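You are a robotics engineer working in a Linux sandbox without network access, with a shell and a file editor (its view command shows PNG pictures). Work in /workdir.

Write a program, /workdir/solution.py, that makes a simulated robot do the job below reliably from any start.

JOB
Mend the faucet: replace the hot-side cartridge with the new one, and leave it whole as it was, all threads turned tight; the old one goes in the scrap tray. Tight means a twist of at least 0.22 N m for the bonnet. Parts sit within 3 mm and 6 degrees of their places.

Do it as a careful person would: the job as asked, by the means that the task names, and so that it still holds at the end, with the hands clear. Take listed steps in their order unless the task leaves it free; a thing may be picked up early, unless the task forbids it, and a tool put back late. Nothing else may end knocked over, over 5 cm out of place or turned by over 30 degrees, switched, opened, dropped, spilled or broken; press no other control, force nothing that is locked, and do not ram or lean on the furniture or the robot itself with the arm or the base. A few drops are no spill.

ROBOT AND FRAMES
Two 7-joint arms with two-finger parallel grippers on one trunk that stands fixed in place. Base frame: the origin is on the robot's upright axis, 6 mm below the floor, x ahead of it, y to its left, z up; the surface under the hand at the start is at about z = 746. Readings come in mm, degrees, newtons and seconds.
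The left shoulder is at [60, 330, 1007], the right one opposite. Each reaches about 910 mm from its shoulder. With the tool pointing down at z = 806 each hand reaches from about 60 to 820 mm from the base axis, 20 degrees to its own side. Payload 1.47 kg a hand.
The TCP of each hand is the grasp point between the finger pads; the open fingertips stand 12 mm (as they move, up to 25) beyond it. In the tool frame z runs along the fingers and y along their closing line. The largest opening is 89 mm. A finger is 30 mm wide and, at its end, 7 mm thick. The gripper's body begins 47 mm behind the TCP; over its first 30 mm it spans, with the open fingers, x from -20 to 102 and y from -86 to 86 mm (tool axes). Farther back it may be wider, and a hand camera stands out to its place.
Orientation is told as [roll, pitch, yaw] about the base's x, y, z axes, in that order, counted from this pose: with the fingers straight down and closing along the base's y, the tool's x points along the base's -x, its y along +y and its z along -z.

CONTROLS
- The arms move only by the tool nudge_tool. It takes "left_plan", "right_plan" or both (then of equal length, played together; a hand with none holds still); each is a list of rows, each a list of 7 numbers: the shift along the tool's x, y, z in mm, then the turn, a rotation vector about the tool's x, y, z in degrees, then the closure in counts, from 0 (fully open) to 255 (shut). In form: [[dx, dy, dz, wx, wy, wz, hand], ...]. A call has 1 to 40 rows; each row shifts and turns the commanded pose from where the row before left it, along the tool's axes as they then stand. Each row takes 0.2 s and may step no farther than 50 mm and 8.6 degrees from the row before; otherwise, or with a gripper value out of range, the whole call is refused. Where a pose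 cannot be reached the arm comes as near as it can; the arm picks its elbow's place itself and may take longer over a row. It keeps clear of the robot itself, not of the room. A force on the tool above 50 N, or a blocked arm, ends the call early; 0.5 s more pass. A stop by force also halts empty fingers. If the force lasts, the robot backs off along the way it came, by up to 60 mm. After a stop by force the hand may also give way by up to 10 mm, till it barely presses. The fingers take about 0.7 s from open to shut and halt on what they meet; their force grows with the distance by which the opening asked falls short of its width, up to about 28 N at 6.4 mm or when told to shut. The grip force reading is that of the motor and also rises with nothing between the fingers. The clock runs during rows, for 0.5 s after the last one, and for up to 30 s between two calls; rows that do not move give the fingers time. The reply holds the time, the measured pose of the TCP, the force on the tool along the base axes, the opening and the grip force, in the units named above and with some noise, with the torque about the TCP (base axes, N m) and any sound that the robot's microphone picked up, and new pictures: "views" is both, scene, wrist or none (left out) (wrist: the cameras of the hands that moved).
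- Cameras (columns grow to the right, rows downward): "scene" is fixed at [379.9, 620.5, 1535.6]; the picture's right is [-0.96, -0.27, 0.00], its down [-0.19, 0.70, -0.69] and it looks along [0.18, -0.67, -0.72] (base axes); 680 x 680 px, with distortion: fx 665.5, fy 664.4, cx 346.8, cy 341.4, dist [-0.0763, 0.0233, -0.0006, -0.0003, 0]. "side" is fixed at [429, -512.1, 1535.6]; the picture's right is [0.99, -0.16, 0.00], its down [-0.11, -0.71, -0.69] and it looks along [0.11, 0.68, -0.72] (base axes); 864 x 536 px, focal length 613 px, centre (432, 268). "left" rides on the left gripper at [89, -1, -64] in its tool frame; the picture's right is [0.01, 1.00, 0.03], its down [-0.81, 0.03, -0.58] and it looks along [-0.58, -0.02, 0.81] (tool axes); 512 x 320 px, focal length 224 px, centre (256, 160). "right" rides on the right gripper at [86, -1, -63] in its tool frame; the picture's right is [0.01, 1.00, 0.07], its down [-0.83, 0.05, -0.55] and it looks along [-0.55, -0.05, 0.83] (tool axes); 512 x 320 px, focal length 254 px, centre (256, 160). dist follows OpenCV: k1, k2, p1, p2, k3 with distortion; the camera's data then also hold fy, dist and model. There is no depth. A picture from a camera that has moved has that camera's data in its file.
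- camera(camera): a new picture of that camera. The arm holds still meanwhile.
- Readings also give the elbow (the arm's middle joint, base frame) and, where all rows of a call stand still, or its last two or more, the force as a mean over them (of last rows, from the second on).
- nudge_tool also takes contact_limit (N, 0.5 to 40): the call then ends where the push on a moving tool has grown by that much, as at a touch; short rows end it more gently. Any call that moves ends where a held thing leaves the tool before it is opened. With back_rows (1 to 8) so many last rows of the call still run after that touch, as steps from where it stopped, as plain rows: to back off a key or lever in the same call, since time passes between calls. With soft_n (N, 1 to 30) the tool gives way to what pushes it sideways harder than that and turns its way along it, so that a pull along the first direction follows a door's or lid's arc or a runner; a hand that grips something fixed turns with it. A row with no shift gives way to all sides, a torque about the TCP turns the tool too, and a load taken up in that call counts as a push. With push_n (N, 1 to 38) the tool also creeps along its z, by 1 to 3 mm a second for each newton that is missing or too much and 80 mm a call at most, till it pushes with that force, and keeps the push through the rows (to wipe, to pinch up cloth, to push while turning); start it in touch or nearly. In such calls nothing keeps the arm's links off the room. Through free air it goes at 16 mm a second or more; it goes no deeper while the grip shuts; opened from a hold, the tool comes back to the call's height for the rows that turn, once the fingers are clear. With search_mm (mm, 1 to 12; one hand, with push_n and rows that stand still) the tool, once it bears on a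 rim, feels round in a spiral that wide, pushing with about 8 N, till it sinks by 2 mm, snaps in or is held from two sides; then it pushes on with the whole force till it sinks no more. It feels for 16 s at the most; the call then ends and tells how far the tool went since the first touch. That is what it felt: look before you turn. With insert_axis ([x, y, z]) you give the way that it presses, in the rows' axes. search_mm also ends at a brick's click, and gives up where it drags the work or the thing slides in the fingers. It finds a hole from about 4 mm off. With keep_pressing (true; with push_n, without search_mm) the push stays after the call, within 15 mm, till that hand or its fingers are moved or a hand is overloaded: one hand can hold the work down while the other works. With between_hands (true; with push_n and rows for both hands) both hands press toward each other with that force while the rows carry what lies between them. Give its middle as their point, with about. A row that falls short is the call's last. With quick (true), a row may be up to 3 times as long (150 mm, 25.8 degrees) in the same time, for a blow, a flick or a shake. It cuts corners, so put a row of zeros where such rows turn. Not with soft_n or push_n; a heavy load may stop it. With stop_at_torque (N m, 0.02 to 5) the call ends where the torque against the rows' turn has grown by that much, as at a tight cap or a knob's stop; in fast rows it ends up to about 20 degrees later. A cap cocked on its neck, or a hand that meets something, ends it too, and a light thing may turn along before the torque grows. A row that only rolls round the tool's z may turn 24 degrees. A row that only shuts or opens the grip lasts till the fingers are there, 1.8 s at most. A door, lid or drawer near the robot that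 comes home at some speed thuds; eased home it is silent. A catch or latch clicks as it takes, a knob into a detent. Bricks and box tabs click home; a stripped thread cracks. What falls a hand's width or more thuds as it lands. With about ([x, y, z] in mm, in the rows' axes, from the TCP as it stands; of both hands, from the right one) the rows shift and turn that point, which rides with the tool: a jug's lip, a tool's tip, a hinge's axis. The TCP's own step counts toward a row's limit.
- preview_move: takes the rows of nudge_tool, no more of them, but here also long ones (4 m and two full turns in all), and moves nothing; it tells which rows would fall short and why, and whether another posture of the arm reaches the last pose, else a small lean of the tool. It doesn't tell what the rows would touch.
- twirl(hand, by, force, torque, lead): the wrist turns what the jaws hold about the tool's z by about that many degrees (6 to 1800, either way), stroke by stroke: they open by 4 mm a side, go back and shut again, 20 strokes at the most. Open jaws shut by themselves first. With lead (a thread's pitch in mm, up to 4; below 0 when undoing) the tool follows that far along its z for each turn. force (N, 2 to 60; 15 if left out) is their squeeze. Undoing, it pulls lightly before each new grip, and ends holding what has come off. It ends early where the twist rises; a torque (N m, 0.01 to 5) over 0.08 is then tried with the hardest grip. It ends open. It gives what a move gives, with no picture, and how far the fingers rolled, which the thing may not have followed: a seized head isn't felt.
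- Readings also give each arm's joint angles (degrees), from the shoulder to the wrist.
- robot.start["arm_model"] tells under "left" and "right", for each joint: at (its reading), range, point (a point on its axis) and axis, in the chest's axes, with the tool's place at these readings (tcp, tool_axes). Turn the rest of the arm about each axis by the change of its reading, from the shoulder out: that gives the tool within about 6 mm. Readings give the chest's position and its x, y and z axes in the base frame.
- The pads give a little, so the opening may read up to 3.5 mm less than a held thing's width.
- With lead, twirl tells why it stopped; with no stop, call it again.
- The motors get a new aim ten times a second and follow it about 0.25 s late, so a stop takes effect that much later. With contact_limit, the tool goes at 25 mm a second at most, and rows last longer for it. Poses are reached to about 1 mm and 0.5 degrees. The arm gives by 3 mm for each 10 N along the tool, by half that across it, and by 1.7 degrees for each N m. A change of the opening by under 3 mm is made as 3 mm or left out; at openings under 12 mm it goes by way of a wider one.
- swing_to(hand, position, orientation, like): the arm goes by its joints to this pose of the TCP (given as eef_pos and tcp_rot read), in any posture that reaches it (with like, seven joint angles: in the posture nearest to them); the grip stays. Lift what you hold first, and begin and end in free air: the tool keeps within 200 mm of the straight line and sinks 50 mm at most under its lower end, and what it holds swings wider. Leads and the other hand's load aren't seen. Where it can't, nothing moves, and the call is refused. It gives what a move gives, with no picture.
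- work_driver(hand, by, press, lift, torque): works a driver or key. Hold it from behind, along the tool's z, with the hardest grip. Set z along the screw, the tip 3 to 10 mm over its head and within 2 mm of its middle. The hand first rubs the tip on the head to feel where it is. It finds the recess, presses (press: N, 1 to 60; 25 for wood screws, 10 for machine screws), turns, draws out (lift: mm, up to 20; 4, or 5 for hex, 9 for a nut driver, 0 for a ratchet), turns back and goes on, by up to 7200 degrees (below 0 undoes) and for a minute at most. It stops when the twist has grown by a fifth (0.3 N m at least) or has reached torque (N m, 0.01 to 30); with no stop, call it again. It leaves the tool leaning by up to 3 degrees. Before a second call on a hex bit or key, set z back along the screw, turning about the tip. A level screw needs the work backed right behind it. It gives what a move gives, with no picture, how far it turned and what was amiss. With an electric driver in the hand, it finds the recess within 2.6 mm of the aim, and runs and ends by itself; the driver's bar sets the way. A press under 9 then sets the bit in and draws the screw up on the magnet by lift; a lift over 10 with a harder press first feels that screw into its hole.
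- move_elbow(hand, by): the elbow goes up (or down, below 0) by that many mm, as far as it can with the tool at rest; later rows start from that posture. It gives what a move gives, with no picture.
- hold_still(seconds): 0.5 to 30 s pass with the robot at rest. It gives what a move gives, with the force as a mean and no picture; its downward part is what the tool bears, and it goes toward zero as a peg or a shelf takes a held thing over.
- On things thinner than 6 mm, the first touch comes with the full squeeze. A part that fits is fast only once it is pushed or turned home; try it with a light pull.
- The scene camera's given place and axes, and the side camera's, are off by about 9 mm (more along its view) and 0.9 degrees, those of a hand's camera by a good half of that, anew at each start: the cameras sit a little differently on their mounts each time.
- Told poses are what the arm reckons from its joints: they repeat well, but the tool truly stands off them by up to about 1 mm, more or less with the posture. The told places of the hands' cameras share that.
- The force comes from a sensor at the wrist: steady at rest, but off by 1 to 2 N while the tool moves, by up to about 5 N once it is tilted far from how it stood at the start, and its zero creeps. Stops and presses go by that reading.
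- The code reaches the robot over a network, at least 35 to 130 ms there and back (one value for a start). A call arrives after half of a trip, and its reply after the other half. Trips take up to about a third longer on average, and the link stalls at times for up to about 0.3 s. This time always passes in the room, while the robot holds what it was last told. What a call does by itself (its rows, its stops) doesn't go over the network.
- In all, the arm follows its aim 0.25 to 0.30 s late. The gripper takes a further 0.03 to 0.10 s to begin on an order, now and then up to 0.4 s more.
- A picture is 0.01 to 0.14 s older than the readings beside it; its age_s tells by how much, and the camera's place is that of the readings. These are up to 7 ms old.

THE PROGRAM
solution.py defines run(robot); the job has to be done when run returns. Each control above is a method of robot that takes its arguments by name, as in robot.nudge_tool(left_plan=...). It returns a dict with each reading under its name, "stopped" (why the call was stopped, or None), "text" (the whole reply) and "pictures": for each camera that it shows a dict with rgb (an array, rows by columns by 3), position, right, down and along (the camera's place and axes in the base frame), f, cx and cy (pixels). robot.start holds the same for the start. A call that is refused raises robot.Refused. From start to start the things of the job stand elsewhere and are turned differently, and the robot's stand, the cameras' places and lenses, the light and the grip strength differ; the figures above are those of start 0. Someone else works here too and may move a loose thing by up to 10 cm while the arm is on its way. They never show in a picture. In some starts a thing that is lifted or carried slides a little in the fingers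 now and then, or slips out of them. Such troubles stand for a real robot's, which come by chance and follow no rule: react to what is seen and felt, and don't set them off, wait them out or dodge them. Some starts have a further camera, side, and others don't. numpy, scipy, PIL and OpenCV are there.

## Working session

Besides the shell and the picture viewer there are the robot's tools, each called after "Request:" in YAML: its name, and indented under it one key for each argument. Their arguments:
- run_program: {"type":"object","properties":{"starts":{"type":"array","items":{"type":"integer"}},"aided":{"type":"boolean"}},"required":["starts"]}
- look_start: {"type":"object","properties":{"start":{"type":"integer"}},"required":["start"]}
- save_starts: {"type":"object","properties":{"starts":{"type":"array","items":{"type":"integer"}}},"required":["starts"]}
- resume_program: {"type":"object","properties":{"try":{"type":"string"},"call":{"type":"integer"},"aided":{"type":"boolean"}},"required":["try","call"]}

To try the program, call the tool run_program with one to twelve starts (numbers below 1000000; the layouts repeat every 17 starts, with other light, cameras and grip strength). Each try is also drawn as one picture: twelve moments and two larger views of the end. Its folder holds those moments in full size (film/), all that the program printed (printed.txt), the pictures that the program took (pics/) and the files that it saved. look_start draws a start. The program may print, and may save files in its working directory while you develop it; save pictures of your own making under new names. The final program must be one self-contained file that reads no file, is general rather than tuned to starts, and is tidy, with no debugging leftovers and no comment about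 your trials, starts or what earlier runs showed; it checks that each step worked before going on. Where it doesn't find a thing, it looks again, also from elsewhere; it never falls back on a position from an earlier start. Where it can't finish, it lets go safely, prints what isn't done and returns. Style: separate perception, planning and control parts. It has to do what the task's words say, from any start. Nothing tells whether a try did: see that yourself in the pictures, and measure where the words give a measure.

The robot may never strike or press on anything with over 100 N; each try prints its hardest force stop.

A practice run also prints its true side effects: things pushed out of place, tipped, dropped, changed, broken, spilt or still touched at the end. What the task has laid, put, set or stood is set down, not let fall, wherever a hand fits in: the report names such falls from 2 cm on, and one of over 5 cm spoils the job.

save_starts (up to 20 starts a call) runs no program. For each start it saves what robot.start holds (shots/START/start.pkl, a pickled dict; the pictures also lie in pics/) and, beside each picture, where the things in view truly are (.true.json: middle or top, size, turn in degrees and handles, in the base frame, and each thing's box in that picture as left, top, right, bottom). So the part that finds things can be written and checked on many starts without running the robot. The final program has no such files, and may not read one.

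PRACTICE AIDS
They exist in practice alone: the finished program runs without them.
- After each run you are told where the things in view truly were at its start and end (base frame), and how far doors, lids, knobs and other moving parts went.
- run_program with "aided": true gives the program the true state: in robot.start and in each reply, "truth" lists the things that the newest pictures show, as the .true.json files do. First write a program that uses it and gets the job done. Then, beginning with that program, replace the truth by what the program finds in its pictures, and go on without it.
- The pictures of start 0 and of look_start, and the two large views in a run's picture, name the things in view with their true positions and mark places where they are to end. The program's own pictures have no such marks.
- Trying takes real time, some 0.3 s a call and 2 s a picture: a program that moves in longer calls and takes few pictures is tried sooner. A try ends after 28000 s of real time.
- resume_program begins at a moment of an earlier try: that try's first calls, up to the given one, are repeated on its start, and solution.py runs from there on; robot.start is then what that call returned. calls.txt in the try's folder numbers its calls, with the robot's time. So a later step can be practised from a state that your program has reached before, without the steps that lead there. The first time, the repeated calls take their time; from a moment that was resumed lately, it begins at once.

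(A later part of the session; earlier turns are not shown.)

```bash
cd /workdir && ls && wc -l src/*.py && cat build.sh lg.sh && cat src/a_geometry.py src/b_models.py
```

```text
build.sh
dev
lg.sh
mont.py
my
pics
runs
shots
solution.py
src
start0
tr.py
  106 src/a_geometry.py
  288 src/b_models.py
  397 src/c_perception.py
  204 src/d_planning.py
  143 src/e_control.py
  452 src/f_job.py
 1590 total
#!/bin/bash
# usage: build.sh [extra dev files]
cd /workdir; cat src/*.py "$@" > solution.py; python -c "import ast;ast.parse(open('/workdir/solution.py').read())"; wc -l solution.py
#!/bin/bash
# lg.sh run [pattern]
sed 's/  */ /g; s/left_p=/n/; s/right_=/Rn/; s/contac=/c/; s/\[ /[/g; s/ \]/]/g' /workdir/runs/$1/log.txt | grep -E "${2:-.}" | cut -c1-${3:-200}
"""Replace the hot-side cartridge of a bridge faucet with a two-armed robot.

The file has five parts: geometry, perception, planning, control and the job itself.
Lengths are in mm, angles in degrees, and places in the robot's base frame.
"""
from contextlib import suppress
from dataclasses import dataclass, field
from functools import cached_property, partial
from itertools import product
from operator import itemgetter

import cv2
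import numpy as np
from scipy import ndimage
from scipy.optimize import least_squares
from scipy.spatial.transform import Rotation

# ======================================================================================
# Geometry
# ======================================================================================

UP = np.array([0.0, 0.0, 1.0])
TOOL_DOWN = np.diag([-1.0, 1.0, -1.0])


class Trouble(Exception):
    """A step that could not be done."""


def unit(vector):
    return vector / np.maximum(np.linalg.norm(vector, axis=-1, keepdims=True), 1e-9)


def turn(vector):
    """The rotation matrix of a rotation vector."""
    return cv2.Rodrigues(np.radians(vector, dtype=float))[0]


def turn_vector(matrix):
    return Rotation.from_matrix(matrix).as_rotvec(degrees=True)


def attitude(heading, tilt, spin=0.0):
    """The axes of a thing whose own z is tilted toward a heading."""
    return turn(UP * heading) @ turn([0, tilt, 0]) @ turn(UP * spin)


def swing(source, target):
    """The shortest rotation vector that takes one direction to another."""
    normal = np.cross(source, target)
    return unit(normal) * np.degrees(np.arctan2(np.linalg.norm(normal), source @ target))


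def level(angle):
    """Horizontal unit vectors at the given bearings."""
    angle = np.radians(angle)
    return np.stack([np.cos(angle), np.sin(angle), np.zeros_like(angle)], axis=-1)


def bearing(vector):
    return np.degrees(np.arctan2(vector[1], vector[0]))


def at_height(point, z):
    return np.array([point[0], point[1], z])


def apart(first, second):
    """Horizontal distance."""
    return np.linalg.norm((first - second)[..., :2], axis=-1)


@dataclass
class Pose:
    place: np.ndarray
    axes: np.ndarray = field(default_factory=lambda: np.eye(3))

    @property
    def z(self):
        return self.axes[:, 2]

    @property
    def tilt(self):
        return np.degrees(np.arccos(np.clip(self.axes[2, 2], -1, 1)))

    def apply(self, points):
        return np.asarray(points, float) @ self.axes.T + self.place

    def local(self, points):
        return (points - self.place) @ self.axes

    def inverse(self):
        return Pose(-self.place @ self.axes, self.axes.T)

    def shifted(self, shift):
        return Pose(self.place + shift, self.axes)

    def __matmul__(self, other):
        return Pose(self.apply(other.place), self.axes @ other.axes)


def tool_pose(place, yaw, lean=0.0):
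    """Fingers down, turned by yaw; a positive lean about the closing line lifts the camera."""
    return Pose(np.asarray(place, float), attitude(yaw, lean) @ TOOL_DOWN)


# ======================================================================================
# Models of the things. They are given for a faucet whose handles are 200 mm apart; the
# true size is measured.
# ======================================================================================

BENCH_Z = 746.0
HANDLE_SPACING = 200.0
CAP_HEIGHT = 170.0
CAP_RADIUS = 6.3
HANDLE_SEAT = 142.8
BONNET_SEAT = 103.0
THREAD_START = 108.7
CARTRIDGE_SEAT = 91.7
SOCKET_TOP = 115.3
STEM_TOP = 158.7
BLOCK_HALF = np.array([44.0, 157.0])
BLOCK_HEIGHT = 24.0
TRAY_HEIGHT = 22.0
TRAY_FLOOR = 4.0
LEAFLET_WIDTH = 420.0
LEAFLET_HEIGHT = 275.0
LEAFLET_SLOPE = 0.5
THREAD_PITCH = 2.2


def line(start, end, spacing):
    start, end = np.array(start, float), np.array(end, float)
    return np.linspace(start, end, int(np.linalg.norm((end - start)[:3]) / spacing) + 2)


class Lathe:
    """A solid of revolution. Profile rows: height, radius, whether that ring shows as a line."""

    def __init__(self, profile, scale, frame=None):
        profile = np.array(profile, float)
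        self.z, self.r = profile[:, :2].T * scale
        self.marked = profile[:, 2] > 0
        self.frame = frame or Pose(np.zeros(3))
        counts = (6 + 2.4 * self.r).astype(int)
        self.ring = np.repeat(np.arange(len(counts)), counts)
        self.out = level(np.concatenate([np.arange(n) * 360 / n for n in counts]))
        self.rings = self.out * self.r[self.ring, None] + UP * self.z[self.ring, None]

    def contains(self, points):
        local = self.frame.local(points)
        limit = np.interp(local[..., 2], self.z, self.r, left=0, right=0)
        return np.hypot(local[..., 0], local[..., 1]) < limit - 0.25

    def contour(self, eye):
        """Points and tangents of the outline and of the marked rings, as seen from eye."""
        eye = self.frame.local(eye)
        dz = np.diff(np.r_[self.z[0], self.z, self.z[-1]])
        dr = np.diff(np.r_[0, self.r, 0])
        sight = eye - self.rings
        radial = np.sum(sight * self.out, axis=1)
        below, above = (dz[i] * radial - dr[i] * sight[:, 2] > 0 for i in (self.ring, self.ring + 1))
        shown = (below != above) | (self.marked[self.ring] & below)
        points, tangents = [self.rings[shown]], [self.out[shown][:, [1, 0, 2]] * [-1, 1, 0]]
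        for z, r, rise, flare in zip(self.z, self.r, dz[1:-1], dr[1:-1]):
            cosine = (r + flare * (eye[2] - z) / max(rise, 1e-6)) / max(np.hypot(*eye[:2]), 1e-6)
            if rise < 1.5 or abs(cosine) >= 1:
                continue
            count = int(np.hypot(rise, flare) / 2.5) + 1
            share = (np.arange(count)[:, None] + 0.5) / count
            for out in level(bearing(eye) + np.degrees(np.arccos(cosine)) * np.array([-1, 1])):
                points.append(out * (r + share * flare) + UP * (z + share * rise))
                tangents.append(np.tile(unit(out * flare + UP * rise), (count, 1)))
        return self.frame.apply(np.vstack(points)), np.vstack(tangents) @ self.frame.axes.T


class Shape:
    """A turned part. Its frame stands at the middle of its foot, z along its axis.

    It looks the same again after a turn by period.
    """

    def __init__(self, lathes, period=1):
        self.lathes, self.period = lathes, period
        self.points = np.vstack([lathe.frame.apply(lathe.rings) for lathe in lathes])
        self.height = self.points[:, 2].max()
        self.middle = UP * self.height / 2
        self.box = np.array([[self.points.min(axis=0), self.points.max(axis=0)]])

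    def contour(self, eye):
        points, tangents = map(np.vstack, zip(*(lathe.contour(eye) for lathe in self.lathes)))
        probes = points[:, None] + unit(eye - points)[:, None] * np.geomspace(1, 55, 18)[:, None]
        hidden = np.any([lathe.contains(probes) for lathe in self.lathes], axis=(0, 2))
        return points[~hidden], tangents[~hidden]


class Rim:
    """The rim of a tray. Its frame lies on the bench, under the rim's middle."""

    def __init__(self, length, width):
        self.half, self.period = np.array([length, width]) / 2, 180
        self.middle = UP * TRAY_HEIGHT
        x, y = self.half
        sides = [line([9 - x, s * y, 0], [x - 9, s * y, 0], 3) for s in (-1, 1)]
        sides += [line([s * x, 9 - y, 0], [s * x, y - 9, 0], 2) for s in (-1, 1)]
        self.rim = np.vstack(sides) + self.middle
        self.tangents = np.vstack([np.tile(unit(s[1] - s[0]), (len(s), 1)) for s in sides])
        self.points = np.vstack([self.rim, self.rim - self.middle])

    def contour(self, _eye):
        return self.rim, self.tangents

    def surrounds(self, points, margin=0.0):
        return np.all(np.abs(points[..., :2]) < self.half - margin, axis=-1)


def resting(shape, axes, middle, floor):
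    """The pose in which a shape, turned so, rests on a floor with its middle over a point."""
    place = middle - axes @ shape.middle
    return Pose(at_height(place, floor - (shape.points @ axes[2]).min()), axes)


@dataclass(eq=False)
class Thing:
    """Something that can be moved, and the pose in which it was last seen or left.

    rests lists the (tilt, spin) pairs in which it can lie. A pinch is a frame whose y runs
    from pad to pad, with the width there; the spare ones serve when it has fallen over.
    lift is how far a part has to rise to be well clear of its seat. sizes lists the shapes
    to choose from for a thing whose size does not go with the faucet's.
    """
    name: str
    shape: object
    rests: tuple = ((0, 0),)
    pinches: tuple = ()
    spare_pinches: tuple = ()
    lift: float = 50.0
    brass: bool = False
    slides_out: bool = False
    sizes: tuple = ()
    pose: Pose = None
    seat: Pose = None
    mounted: bool = False

    @property
    def middle(self):
        return self.pose.apply(self.shape.middle)

    @property
    def balls(self):
        points = self.pose.apply(self.shape.points[::2])
        return np.c_[points, np.full(len(points), 2.0)]

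    def attitudes(self):
        """The ways in which it can be turned while at rest."""
        return [attitude(heading, tilt, spin) for tilt, spin in self.rests
                for heading in (range(0, 360, 20) if tilt % 180 else range(0, self.shape.period, 10))]


def pinches(point, width, yaws, scale):
    return tuple((Pose(turn(UP * yaw) @ point * scale, turn(UP * yaw)), width * scale) for yaw in yaws)


def cartridge(name, scale, brass):
    body = Lathe([(0, 10.6, 1), (14, 10.7, 0), (27, 10.8, 0), (34, 10.6, 1), (34, 4, 1), (50, 4, 0),
                  (66, 4, 0), (67, 3, 0)], scale)
    return Thing(name, Shape([body]), ((0, 0), (90, 0)),
                 pinches(UP * (34 + 30 / scale), 8, range(0, 180, 15), scale),
                 pinches(UP * 23, 21.5, [0], scale), lift=50, brass=brass, slides_out=True)


def bonnet(scale):
    body = Lathe([(0, 16, 1), (0, 21, 1), (19, 21, 0), (24.5, 20, 1), (29.5, 10.3, 1), (35.2, 8.7, 1),
                  (35.2, 4.6, 1)], scale)
    flats = pinches(UP * 12, 41, range(0, 180, 15), scale)
    return Thing("bonnet", Shape([body]), ((0, 0), (90, 0), (137, 0), (180, 0)), flats, flats, lift=85, brass=True)


def handle(scale):
    hub = Lathe([(0, 4.5, 1), (0, 9.8, 1), (5, 9.6, 0), (14, 7.2, 0), (22, 10.6, 0), (23.5, 10.6, 1),
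                 (26.6, 8.6, 0), (27.2, CAP_RADIUS, 1)], scale)
    spoke = [(6, 3.7, 0), (19.5, 3.1, 0), (21.8, 5.3, 0), (26, 5.4, 0), (28.5, 3, 0)]
    spokes = [Lathe(spoke, scale, Pose(UP * 18 * scale, attitude(yaw, 90))) for yaw in range(0, 360, 90)]
    opposite = pinches(UP * 18, 56, (0, 90), scale)
    adjacent = pinches(np.array([17, 0, 18]), 45, range(45, 360, 90), scale)
    rests = (0, 0), (39, 0), (42, 22), (51, 45), (42, 68), (180, 0)
    return Thing("handle", Shape([hub] + spokes, period=90), rests, opposite, opposite + adjacent, lift=45, brass=True)


def scrap_tray():
    sizes = tuple(Rim(length, width) for length in (104, 112, 120, 128) for width in (78, 85, 92))
    return Thing("scrap tray", Rim(114, 85), sizes=sizes)


class Faucet:
    """The fixed body of the faucet, placed by the caps of its two handles.

    Its frame lies on the bench between the pillars, with x pointing away from the spout.
    """

    def __init__(self, hot, cold):
        self.hot, self.cold = self.caps = np.array([hot, cold])
        self.scale = apart(hot, cold) / HANDLE_SPACING
        self.bench = (hot[2] + cold[2]) / 2 - CAP_HEIGHT * self.scale
        self.yaw = bearing(hot - cold) % 180 - 90
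        self.frame = Pose(at_height((hot + cold) / 2, self.bench), turn(UP * self.yaw))
        self.block_top = self.bench + BLOCK_HEIGHT * self.scale
        cold_y = 100 * np.sign(self.frame.local(cold)[1])
        chains = [[(0, -100, 85, 10), (0, 100, 85, 10)], [(0, 0, 85, 19), (0, 0, 116, 17)],
                  [(0, 0, 113, 10), (-42, 0, 117, 10), (-86, 0, 138, 10), (-112, 0, 141, 11),
                   (-136, 0, 126, 11), (-140, 0, 102, 13)],
                  [(0, cold_y, 112, 22), (0, cold_y, 122, 22), (0, cold_y, 140, 11), (0, cold_y, 164, 12)],
                  [(-24, cold_y, 161, 6), (24, cold_y, 161, 6)],
                  [(0, cold_y - 24, 161, 6), (0, cold_y + 24, 161, 6)]]
        chains += [[(0, y, 20, 28), (0, y, 45, 15), (0, y, 80, 20), (0, y, 96, 20)] for y in (-100, 100)]
        balls = np.vstack([line(a, b, 5) for chain in chains for a, b in zip(chain, chain[1:])])
        self.balls = np.c_[self.frame.apply(balls[:, :3] * self.scale), balls[:, 3] * self.scale]
        ring = np.c_[BLOCK_HALF * [(1, 1), (1, -1), (-1, -1), (-1, 1), (1, 1)], np.full(5, BLOCK_HEIGHT)]
        edge = self.frame.apply(np.vstack([line(a, b, 6) for a, b in zip(ring, ring[1:])]) * self.scale)
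        self.block_edge = np.c_[edge, np.zeros(len(edge))]

    def on_axis(self, height):
        """The point on the hot side's axis at a height of the model."""
        return at_height(self.hot, self.bench + height * self.scale)

    def off_block(self, points):
        """How far points lie outside the block's footprint."""
        return (np.abs(self.frame.local(points)[..., :2]) - BLOCK_HALF * self.scale).max(axis=-1)


def fingertip(opening):
    """How far the fingertips stand beyond the TCP."""
    return 24.5 - 12.5 * (max(opening, 0) / 89) ** 2.3


def finger_boxes(opening):
    """Boxes (low corner, high corner) in the tool frame that hold the fingers and their links."""
    tip, gap = fingertip(opening), opening / 2
    one = np.array([[(-15, gap, tip - 12), (15, gap + 7, tip)],
                    [(-15, gap, tip - 50), (15, gap + 14, tip - 10)],
                    [(-15, gap - 2, tip - 65), (15, gap + 28, tip - 42)],
                    [(-15, 0.5 * gap, -100), (15, 52 + 0.8 * gap, tip - 60)]])
    return np.vstack([one, np.sort(one * [1, -1, 1], axis=1)])


BODY_BOXES = np.array([[(-26, -54, -85), (26, 54, -47)],
                       [(-39, -54, -200), (39, 54, -85)],
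                       [(-63, -46, -126), (-30, 46, -84)],
                       [(72, -17, -88), (113, 17, -45)],
                       [(30, -8, -115), (85, 8, -72)],
                       [(-55, -55, -300), (55, 55, -195)]], float)


def corners(boxes):
    choice = np.indices((2, 2, 2)).reshape(3, -1).T
    return np.where(choice, boxes[:, 1:], boxes[:, :1])


class Room:
    """What stands on the bench: it hides things from the cameras and is in the hands' way."""

    def __init__(self, faucet, leaflet, things):
        self.faucet, self.leaflet = faucet, leaflet
        self.trays = [thing for thing in things if isinstance(thing.shape, Rim)]
        self.levels = faucet.bench, faucet.bench + TRAY_FLOOR, faucet.block_top
        self.balls = np.vstack([faucet.balls] + [thing.balls for thing in things])
        self.solids = np.vstack([self.balls, faucet.block_edge])

    def floor(self, points):
        """The level under some points: the bench, the tray's floor or the faucet's block."""
        in_tray = np.any([tray.shape.surrounds(tray.pose.local(points)) for tray in self.trays], axis=0)
        return np.take(self.levels, np.where(self.faucet.off_block(points) < 0, 2, in_tray))

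    def gap(self, pose, boxes):
        """The least distance from some boxes to the faucet, the things and the leaflet."""
        local = pose.local(self.solids[:, :3])[:, None]
        outside = np.maximum(np.maximum(boxes[:, 0] - local, local - boxes[:, 1]), 0)
        x, _, z = self.leaflet.local(pose.apply(corners(boxes))).T
        return min((np.linalg.norm(outside, axis=2) - self.solids[:, 3:]).min(),
                   np.maximum(0.9 * (LEAFLET_SLOPE * z - x), z - LEAFLET_HEIGHT).min())

    def off_floor(self, pose, boxes, least):
        points = pose.apply(corners(boxes))
        return np.all(points[..., 2] > self.floor(points) + least)

    def clearance(self, pose, opening, hold=None):
        """The gap around a hand and what it holds; zero where the hand would meet the floor."""
        fingers = finger_boxes(opening)
        if not (self.off_floor(pose, fingers, 0.5) and self.off_floor(pose, BODY_BOXES, 4)):
            return 0.0
        gap = self.gap(pose, np.vstack([fingers, BODY_BOXES]))
        return min(gap, self.gap(pose @ hold.pose, hold.part.shape.box)) if hold else gap
```

```bash
cd /workdir && cat src/c_perception.py
```

```text
# ======================================================================================
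# Perception
# ======================================================================================

EDGE_BINS = 16
NO_BALLS = np.zeros((0, 4))


def sample(image, pixels):
    """Bilinear values of an image at (column, row) positions; zero outside it."""
    flat = np.clip(pixels, -9, 9999).reshape(len(pixels), -1, 2).astype(np.float32)
    return cv2.remap(image, flat, None, cv2.INTER_LINEAR).reshape(pixels.shape[:-1] + image.shape[2:])


class View:
    """A picture with its camera. For a hand camera, tool and opening tell where the fingers are."""

    def __init__(self, picture, tool=None, opening=0.0):
        self.rgb = picture["rgb"]
        self.size = np.array(self.rgb.shape[1::-1])
        axes = np.array([picture[key] for key in ("right", "down", "along")], float).T
        self.told = self.camera = Pose(np.array(picture["position"], float), axes)
        self.focal = np.array([picture["f"], picture.get("fy", picture["f"])])
        self.centre = np.array([picture["cx"], picture["cy"]]) - 0.5
        self.bend = np.array(picture.get("dist", (0, 0))[:2], float)
        self.tool, self.opening = tool, opening

    def correct(self, mount):
        """Take the camera's error on its mount into account."""
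        self.camera = self.told @ mount
        return self

    def _stretch(self, flat):
        square = np.minimum(np.sum(flat ** 2, axis=-1, keepdims=True), 2.5)
        return 1 + square * (self.bend[0] + square * self.bend[1])

    def project(self, points):
        local = self.camera.local(points)
        flat = local[..., :2] / np.maximum(local[..., 2:], 1.0)
        return flat * self._stretch(flat) * self.focal + self.centre

    def ray(self, pixels):
        flat = seen = (np.asarray(pixels) - self.centre) / self.focal
        for _ in range(4):
            flat = seen / self._stretch(flat)
        return unit(np.concatenate([flat, np.ones_like(flat[..., :1])], axis=-1) @ self.camera.axes.T)

    def on_level(self, pixels, z):
        """Where the rays through pixels meet the level z."""
        rays = self.ray(pixels)
        return self.camera.place + rays * (z - self.camera.place[2]) / np.minimum(rays[..., 2:], -1e-3)

    def pixel_size(self, points):
        return np.maximum(self.camera.local(points)[..., 2], 1.0) / self.focal[0]

    @cached_property
    def log(self):
        return np.log(cv2.GaussianBlur(self.rgb.astype(np.float32), (0, 0), 0.7) + 20)

    @cached_property
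    def clear(self):
        """One where the picture shows the room, zero where it shows the fingers."""
        mask = np.zeros(self.rgb.shape[:2], np.uint8)
        mask[2:-2, 2:-2] = 1
        if self.tool is not None:
            for box in corners(finger_boxes(self.opening)):
                outline = cv2.convexHull(self.project(self.tool.apply(box)).astype(np.int32))
                cv2.fillConvexPoly(mask, outline, 0)
        return cv2.erode(mask, np.ones((7, 7), np.uint8)).astype(np.float32)

    def clear_of(self, balls):
        """The same mask with some balls (x, y, z, radius) taken out as well."""
        mask = self.clear.copy()
        sight = unit(balls[:, :3] - self.camera.place)
        side = unit(np.cross(sight, self.camera.axes[:, 1]))
        cosine, sine = level(np.arange(0, 360, 30.0)).T[:2, :, None]
        for ball, a, b in zip(balls, side, np.cross(sight, side)):
            if self.camera.local(ball[:3])[2] > 1.5 * ball[3]:
                outline = self.project(ball[:3] + (ball[3] + 2) * (cosine * a + sine * b))
                cv2.fillConvexPoly(mask, np.round(outline).astype(np.int32), 0)
        return mask

    @cached_property
    def tensor(self):
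        """The products xx, xy and yy of the colour gradient."""
        gx, gy = (cv2.Scharr(self.log, cv2.CV_32F, *order) / 32 for order in ((1, 0), (0, 1)))
        return np.dstack([np.sum(a * b, axis=2) for a, b in ((gx, gx), (gx, gy), (gy, gy))])

    @cached_property
    def grain(self):
        """The squared gradient that noise and the bench's grain stay under."""
        return max(5 * np.median(self.tensor[..., 0] + self.tensor[..., 2]), 0.05 ** 2)

    def edge_match(self, tensor, normals):
        """The gradient across the normals, and from 0 to 1 how much it is like an edge there."""
        x, y = normals[..., 0], normals[..., 1]
        across = np.maximum(tensor[..., 0] * x * x + 2 * tensor[..., 1] * x * y + tensor[..., 2] * y * y, 0)
        total = tensor[..., 0] + tensor[..., 2]
        return np.sqrt(across), np.maximum(3 * across - 2 * total, 0) / (total + self.grain)

    @cached_property
    def edge_maps(self):
        normals = level(np.arange(EDGE_BINS) * 180 / EDGE_BINS).astype(np.float32)
        return np.array([cv2.GaussianBlur(self.edge_match(self.tensor, n)[1], (0, 0), 1.0) for n in normals])

    def contour(self, shape, pose):
        """A shape's contour: its points, their pixels and their normals in the picture."""
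        points, tangents = shape.contour(pose.local(self.camera.place))
        pixels = self.project(pose.apply(points))
        along = unit(self.project(pose.apply(points + 0.1 * tangents)) - pixels)
        return points, pixels, along[:, ::-1] * [1, -1]

    def sees(self, points, balls):
        """Which points are in the picture and hidden neither by the fingers nor by the balls."""
        return (sample(self.clear, self.project(points)) > 0.5) & in_sight(self.camera.place, points, balls)


def in_sight(eye, points, balls):
    offsets = balls[:, :3] - eye
    along = unit(points - eye) @ offsets.T
    hit = np.sum(offsets ** 2, axis=1) - along ** 2 < balls[:, 3] ** 2
    return ~np.any(hit & (along > 0) & (along < np.linalg.norm(points - eye, axis=1)[:, None]), axis=1)


def peak_offsets(values, weights, offsets):
    """For each row of values, the offset of its weightiest local maximum, and its column."""
    inner = values[:, 1:-1]
    peaks = (inner >= values[:, :-2]) & (inner > values[:, 2:])
    best = np.argmax(np.where(peaks, weights[:, 1:-1], -1), axis=1) + 1
    rows = np.arange(len(values))
    before, top, after = (values[rows, best + step] for step in (-1, 0, 1))
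    fraction = np.clip((after - before) / np.maximum(4 * top - 2 * before - 2 * after, 1e-9), -1, 1)
    return offsets[best] + fraction * (offsets[1] - offsets[0]), best


# ---- The handles' caps, and the hand cameras' places ----------------------------------

HOT, COLD = 0, 1


def cap_likeness(view, side, pixels, z):
    """How much the picture looks like a red or blue disc in a white ring, lying at level z."""
    ring = level(np.arange(0, 360, 30.0)) * CAP_RADIUS
    spots = view.on_level(pixels, z)[:, None]
    disc, rim = (sample(view.log, view.project(spots + band))
                 for band in (0.5 * ring, 1.25 * ring - 1.5 * UP))
    tint = np.array([1, -1.4, 0.4] if side == HOT else [-1, 0, 1])
    whiter = rim.min(axis=2) - disc.min(axis=2)
    tinted = disc @ tint - rim @ tint
    neutral = np.ptp(rim, axis=2).mean(axis=1) < 0.5
    return np.percentile(np.minimum(whiter, tinted), 12, axis=1) * neutral


def cap_candidates(view, side, z):
    """Places on the level z where the picture may show a cap, with their likeness, best first."""
    tint = view.log @ np.float32([1, -1.4, 0.4] if side == HOT else [-1, 0, 1])
    tint = cv2.morphologyEx(tint, cv2.MORPH_TOPHAT, np.ones((45, 45), np.uint8))
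    pixels = np.argwhere(tint * view.clear > max(0.15, np.percentile(tint, 88)))[:, ::-1]
    found = []
    if len(pixels):
        likeness, spots = cap_likeness(view, side, pixels, z), view.on_level(pixels, z)
        while likeness.max() > 0.2 and len(found) < 6:
            found.append((spots[likeness.argmax()], likeness.max()))
            likeness[apart(spots, found[-1][0]) < 20] = 0
    return found


def find_caps(views, z):
    """The likeliest pair of a red and a blue cap, taken to lie at level z, or None."""
    reds, blues = ([found for view in views for found in cap_candidates(view, side, z)] for side in (HOT, COLD))
    pairs = [(a * b, np.array([hot, cold])) for hot, a in reds for cold, b in blues
             if 0.75 < apart(hot, cold) / HANDLE_SPACING < 1.4]
    return max(pairs, key=lambda pair: pair[0])[1] if pairs else None


def cap_pixel(view, side, near):
    """The pixel of a cap's exact middle, or None where no whole cap shows near that point."""
    spots = [spot for spot, _ in cap_candidates(view, side, near[2]) if apart(spot, near) < 60]
    if not spots:
        return None
    spot, radius = spots[0], CAP_RADIUS
    out = level(np.arange(0, 360, 7.5))
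    paleness = np.exp(view.log[..., 1 if side == HOT else 0])
    for span in (3.0, 1.5):
        radii = radius + np.linspace(-span, span, 25)
        pixels = view.project(spot + out[:, None] * radii[:, None])
        slope = ndimage.gaussian_filter1d(sample(paleness, pixels), 2, axis=1, order=1, mode="nearest")
        edge, _ = peak_offsets(slope, slope, radii)
        circle = least_squares(lambda x: out[:, :2] @ x[:2] + x[2] - edge, [0, 0, radius],
                               loss="cauchy", f_scale=0.2)
        spot, radius = spot + [*circle.x[:2], 0], circle.x[2]
    roughness = np.percentile(np.abs(circle.fun), 80)
    is_round = roughness < 0.15 + 0.3 * view.pixel_size(spot) and 0.65 < radius / CAP_RADIUS < 1.35
    return view.project(spot) if is_round and sample(view.clear, pixels).mean() > 0.9 else None


def adjust(sightings, caps, caps_doubt):
    """The caps' places and the camera's mount error that explain (view, side, pixel) sightings."""
    def unpack(x):
        return caps + x[6:].reshape(2, 3), Pose(x[:3], turn(x[3:6]))

    def misses(x):
        places, mount = unpack(x)
        seen = [(view.correct(mount).project(places[side]) - pixel) * view.pixel_size(places[side]) / 0.25
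                for view, side, pixel in sightings]
        seen = np.arcsinh(np.ravel(seen) / 2) * 2
        return np.r_[seen, x[:3] / 4, x[3:6] / 0.5, x[6:] / caps_doubt, (places[0, 2] - places[1, 2]) / 0.4]

    solution = least_squares(misses, np.zeros(12))
    return *unpack(solution.x), 0.25 * np.sqrt(np.mean(solution.fun[:2 * len(sightings)] ** 2))


# ---- Loose things, found by their contours --------------------------------------------

@dataclass
class Match:
    shape: object
    pose: Pose
    score: float = 0.0

    @property
    def middle(self):
        return self.pose.apply(self.shape.middle)


def scan(view, thing, floor, wanted, balls):
    """The best rough matches in one view for a thing that rests on a floor.

    wanted tells for points whether to search there; what the balls cover is left out.
    """
    tile, pad = 64, 200
    mask = view.clear_of(balls)
    maps = np.pad(view.edge_maps * mask + 0.2 * (1 - mask), ((0, 0), (pad, pad), (pad, pad)),
                  constant_values=0.2)
    busy = cv2.dilate(cv2.blur(view.edge_maps.max(axis=0) * mask, (5, 5)), np.ones((tile, tile), np.uint8))
    shifts = np.mgrid[0:tile, 0:tile].reshape(2, -1).T - tile // 2
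    shifts = shifts[shifts.sum(axis=1) % 2 == 0]
    stride = np.array([1, maps.shape[2]])
    shape, matches = thing.shape, []
    rests = [resting(shape, axes, np.zeros(3), floor) for axes in thing.attitudes()]
    for centre in np.mgrid[tile // 2:view.size[0]:tile, tile // 2:view.size[1]:tile].reshape(2, -1).T:
        tried = shifts[wanted(view.on_level(centre + shifts, floor + 15))]
        if not len(tried) or sample(busy, centre[None])[0] < 0.4:
            continue
        for rest in rests:
            middle = rest.apply(shape.middle)
            _, pixels, normals = view.contour(shape, rest.shifted(view.on_level(centre, middle[2]) - middle))
            if np.abs(pixels - centre).max() > pad - tile:
                continue
            bins = np.round(bearing(normals.T) * EDGE_BINS / 180).astype(int) % EDGE_BINS
            cells = bins * maps[0].size + (np.round(pixels).astype(int) + pad) @ stride
            scores = maps.ravel()[cells[:, None] + tried @ stride].mean(axis=0)
            best = view.on_level(centre + tried[scores.argmax()], middle[2])
            matches.append(Match(shape, rest.shifted(best - middle), scores.max()))
    return distinct(matches, 10, alike=3)


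def distinct(matches, count, alike=1):
    """The best matches, with at most so many alike ones at one spot."""
    kept = []
    for match in sorted(matches, key=lambda m: -m.score):
        if len(kept) < count and sum(apart(match.middle, other.middle) < 25 for other in kept) < alike:
            kept.append(match)
    return kept


def edge_offsets(view, shape, pose, balls, span):
    """For the visible contour: points, normals, pixels to the nearest edge, its quality; share seen."""
    points, pixels, normals = view.contour(shape, pose)
    offsets = np.arange(-span, span + 0.1, 0.5)
    tensor = sample(view.tensor, pixels[:, None] + normals[:, None] * offsets[:, None])
    strength, likeness = view.edge_match(tensor, normals[:, None])
    weights = likeness * np.sqrt(strength) * np.exp(-(offsets / span) ** 2)
    miss, column = peak_offsets(strength, weights, offsets)
    quality = likeness[np.arange(len(miss)), column] * (np.abs(miss) < span - 0.4)
    seen = view.sees(pose.apply(points), balls)
    return pose.apply(points)[seen], normals[seen], miss[seen], quality[seen], seen.mean()


def refine(shape, guess, views, balls, doubt, spans=(6, 4, 3, 2, 2)):
    """Fit a shape's pose to the edges in some views.

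    doubt is how far the guess may be off along and about the base's axes.
    """
    pivot = guess.apply(shape.middle)
    prior = np.diag(1 / np.square(doubt, dtype=float))
    change, pose = np.zeros(6), guess
    for span in spans:
        normal, pull = prior.copy(), -prior @ change
        for view in views:
            points, normals, miss, quality, _ = edge_offsets(view, shape, pose, balls, span)
            arms = points - pose.apply(shape.middle)
            motions = list(np.eye(3)) + [np.cross(np.radians(axis), arms) for axis in np.eye(3)]
            pixels = view.project(points)
            slopes = np.array([np.sum((view.project(points + m) - pixels) * normals, axis=1) for m in motions])
            weights = 0.3 * quality / (1 + (3 * miss / span) ** 2)
            normal += (slopes * weights) @ slopes.T
            pull += slopes @ (weights * miss)
        change += np.linalg.solve(normal, pull)
        turned = turn(change[3:]) @ guess.axes
        pose = Pose(pivot + change[:3] - turned @ shape.middle, turned)
    return Match(shape, pose, support(shape, pose, views, balls))


def support(shape, pose, views, balls):
    """From 0 to 1, how much of a shape's visible contour lies on edges."""
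    agreed = shown = 0.0
    for view in views:
        _, _, miss, quality, share = edge_offsets(view, shape, pose, balls, 3)
        if share > 0.15:
            slack = max(1.2, 0.8 / view.pixel_size(pose.place))
            agreed += share * np.mean(quality * np.exp(-0.5 * (miss / slack) ** 2))
            shown += share
    return agreed / max(shown, 0.4)


def brassiness(views, match, balls):
    """How much redder than blue a thing looks about its axis: high for brass, low for grey."""
    axis = line(UP * 4, 1.3 * match.shape.middle, 3)
    points = match.pose.apply(np.vstack([axis + 6 * out for out in level(np.arange(0, 360, 72.0))]))
    colours = np.vstack([sample(view.log, view.project(points))[view.sees(points, balls)] for view in views])
    return np.median(colours[:, 0] - colours[:, 2]) if len(colours) else 0.0


def fit_resting(shape, guess, views, balls):
    """Fit a thing that stands or lies near a guess."""
    rocking = 8 if shape.period > 1 and guess.tilt > 10 else 0.01
    return refine(shape, guess, views, balls, [8, 8, 0.2 + rocking / 4, rocking, rocking, 10])


def best_of(matches):
    return max(matches, key=lambda match: match.score)


def find_resting(thing, views, room, wanted):
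    """Matches for a loose thing where it is wanted, fitted to all the views, best first."""
    rough = [match for view in views for z in room.levels for match in
             scan(view, thing, z, lambda points: wanted(points) & (room.floor(points) == z), room.balls)]
    fits = [fit_resting(thing.shape, match.pose, views, room.balls) for match in distinct(rough, 24, alike=5)]
    fits = [best_of(fit_resting(shape, fit.pose, views, room.balls) for shape in thing.sizes or [thing.shape])
            for fit in distinct(fits, 6)]
    for fit in fits:
        wrong_colour = (brassiness(views, fit, room.balls) - 0.7) * (-1 if thing.brass else 1)
        fit.score -= np.clip(wrong_colour, 0, 0.3)
    return distinct(fits, 3)


def fit_on_axis(part, views, room, rises):
    """Fit a part on the faucet's axis, about so far above its seat and turned any way."""
    guesses = [Pose(part.seat.place + UP * rise, turn(UP * yaw) @ part.seat.axes)
               for rise in rises for yaw in range(-(part.shape.period // 2), part.shape.period // 2 + 1, 9)]
    return best_of(refine(part.shape, guess, views, room.balls, [0.2, 0.2, 1.5, 0.01, 0.01, 8], (4, 3, 2))
                   for guess in guesses)


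def fit_in_hand(view, shape, expected):
    """Where a held part is now; it may have slid down between the fingers."""
    fits = [refine(shape, expected.shifted(-UP * slide), [view], NO_BALLS, [0.15, 0.15, 2, 0.01, 0.01, 0.01], (3, 2))
            for slide in range(-3, 20, 3)]
    return max(fits, key=lambda fit: fit.score - 0.002 * abs(fit.pose.place - expected.place)[2])


# ---- The bench and the leaflet --------------------------------------------------------

def bare_spots(views, faucet, radius):
    """Points of the bench around which the views show nothing but bare wood."""
    cell = 4
    x, y = np.mgrid[-420:120:cell, -560:560:cell]
    grid = faucet.frame.place + np.dstack([x, y, np.zeros_like(x)])
    bare = np.zeros(x.shape, bool)
    disc = cv2.getStructuringElement(cv2.MORPH_ELLIPSE, (2 * radius // cell + 1,) * 2)
    for view in views:
        detail = np.linalg.norm(view.log - cv2.GaussianBlur(view.log, (0, 0), 2.0), axis=2)
        plain = (cv2.blur(detail, (3, 3)) < 0.04 + 2 * np.median(detail)) * view.clear
        plain = cv2.erode(plain, np.ones((3, 3), np.uint8))
        bare |= cv2.erode((sample(plain, view.project(grid)) > 0.5).astype(np.uint8), disc) > 0
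    return grid[::5, ::5][bare[::5, ::5]]


def find_leaflet(views, faucet):
    """The frame of the leaflet's lower edge behind the faucet, x pointing into the leaflet."""
    depths, widths = np.arange(55.0, 300, 1.5), np.arange(-460.0, 460, 10)
    best, found = 0.0, None
    for slant in np.arange(-26, 26.1, 0.5):
        frame = faucet.frame @ Pose(np.zeros(3), turn(UP * slant))
        grid = frame.apply(np.dstack([*np.meshgrid(depths, widths), np.zeros((len(widths), len(depths)))]))
        steps = 0
        for view in views:
            pixels = view.project(grid)
            paler = np.gradient(sample(view.log, pixels)[..., 2], axis=1)
            steps = steps + np.tanh(paler / 0.06) * sample(view.clear, pixels)
        steps = ndimage.uniform_filter1d(steps, int(LEAFLET_WIDTH / 10), axis=0, mode="constant")
        if steps.max() > best:
            best, found = steps.max(), Pose(grid.reshape(-1, 3)[steps.argmax()], frame.axes)
    return found if best > 0.5 else faucet.frame @ Pose(np.array([120.0, 0, 0]))
```

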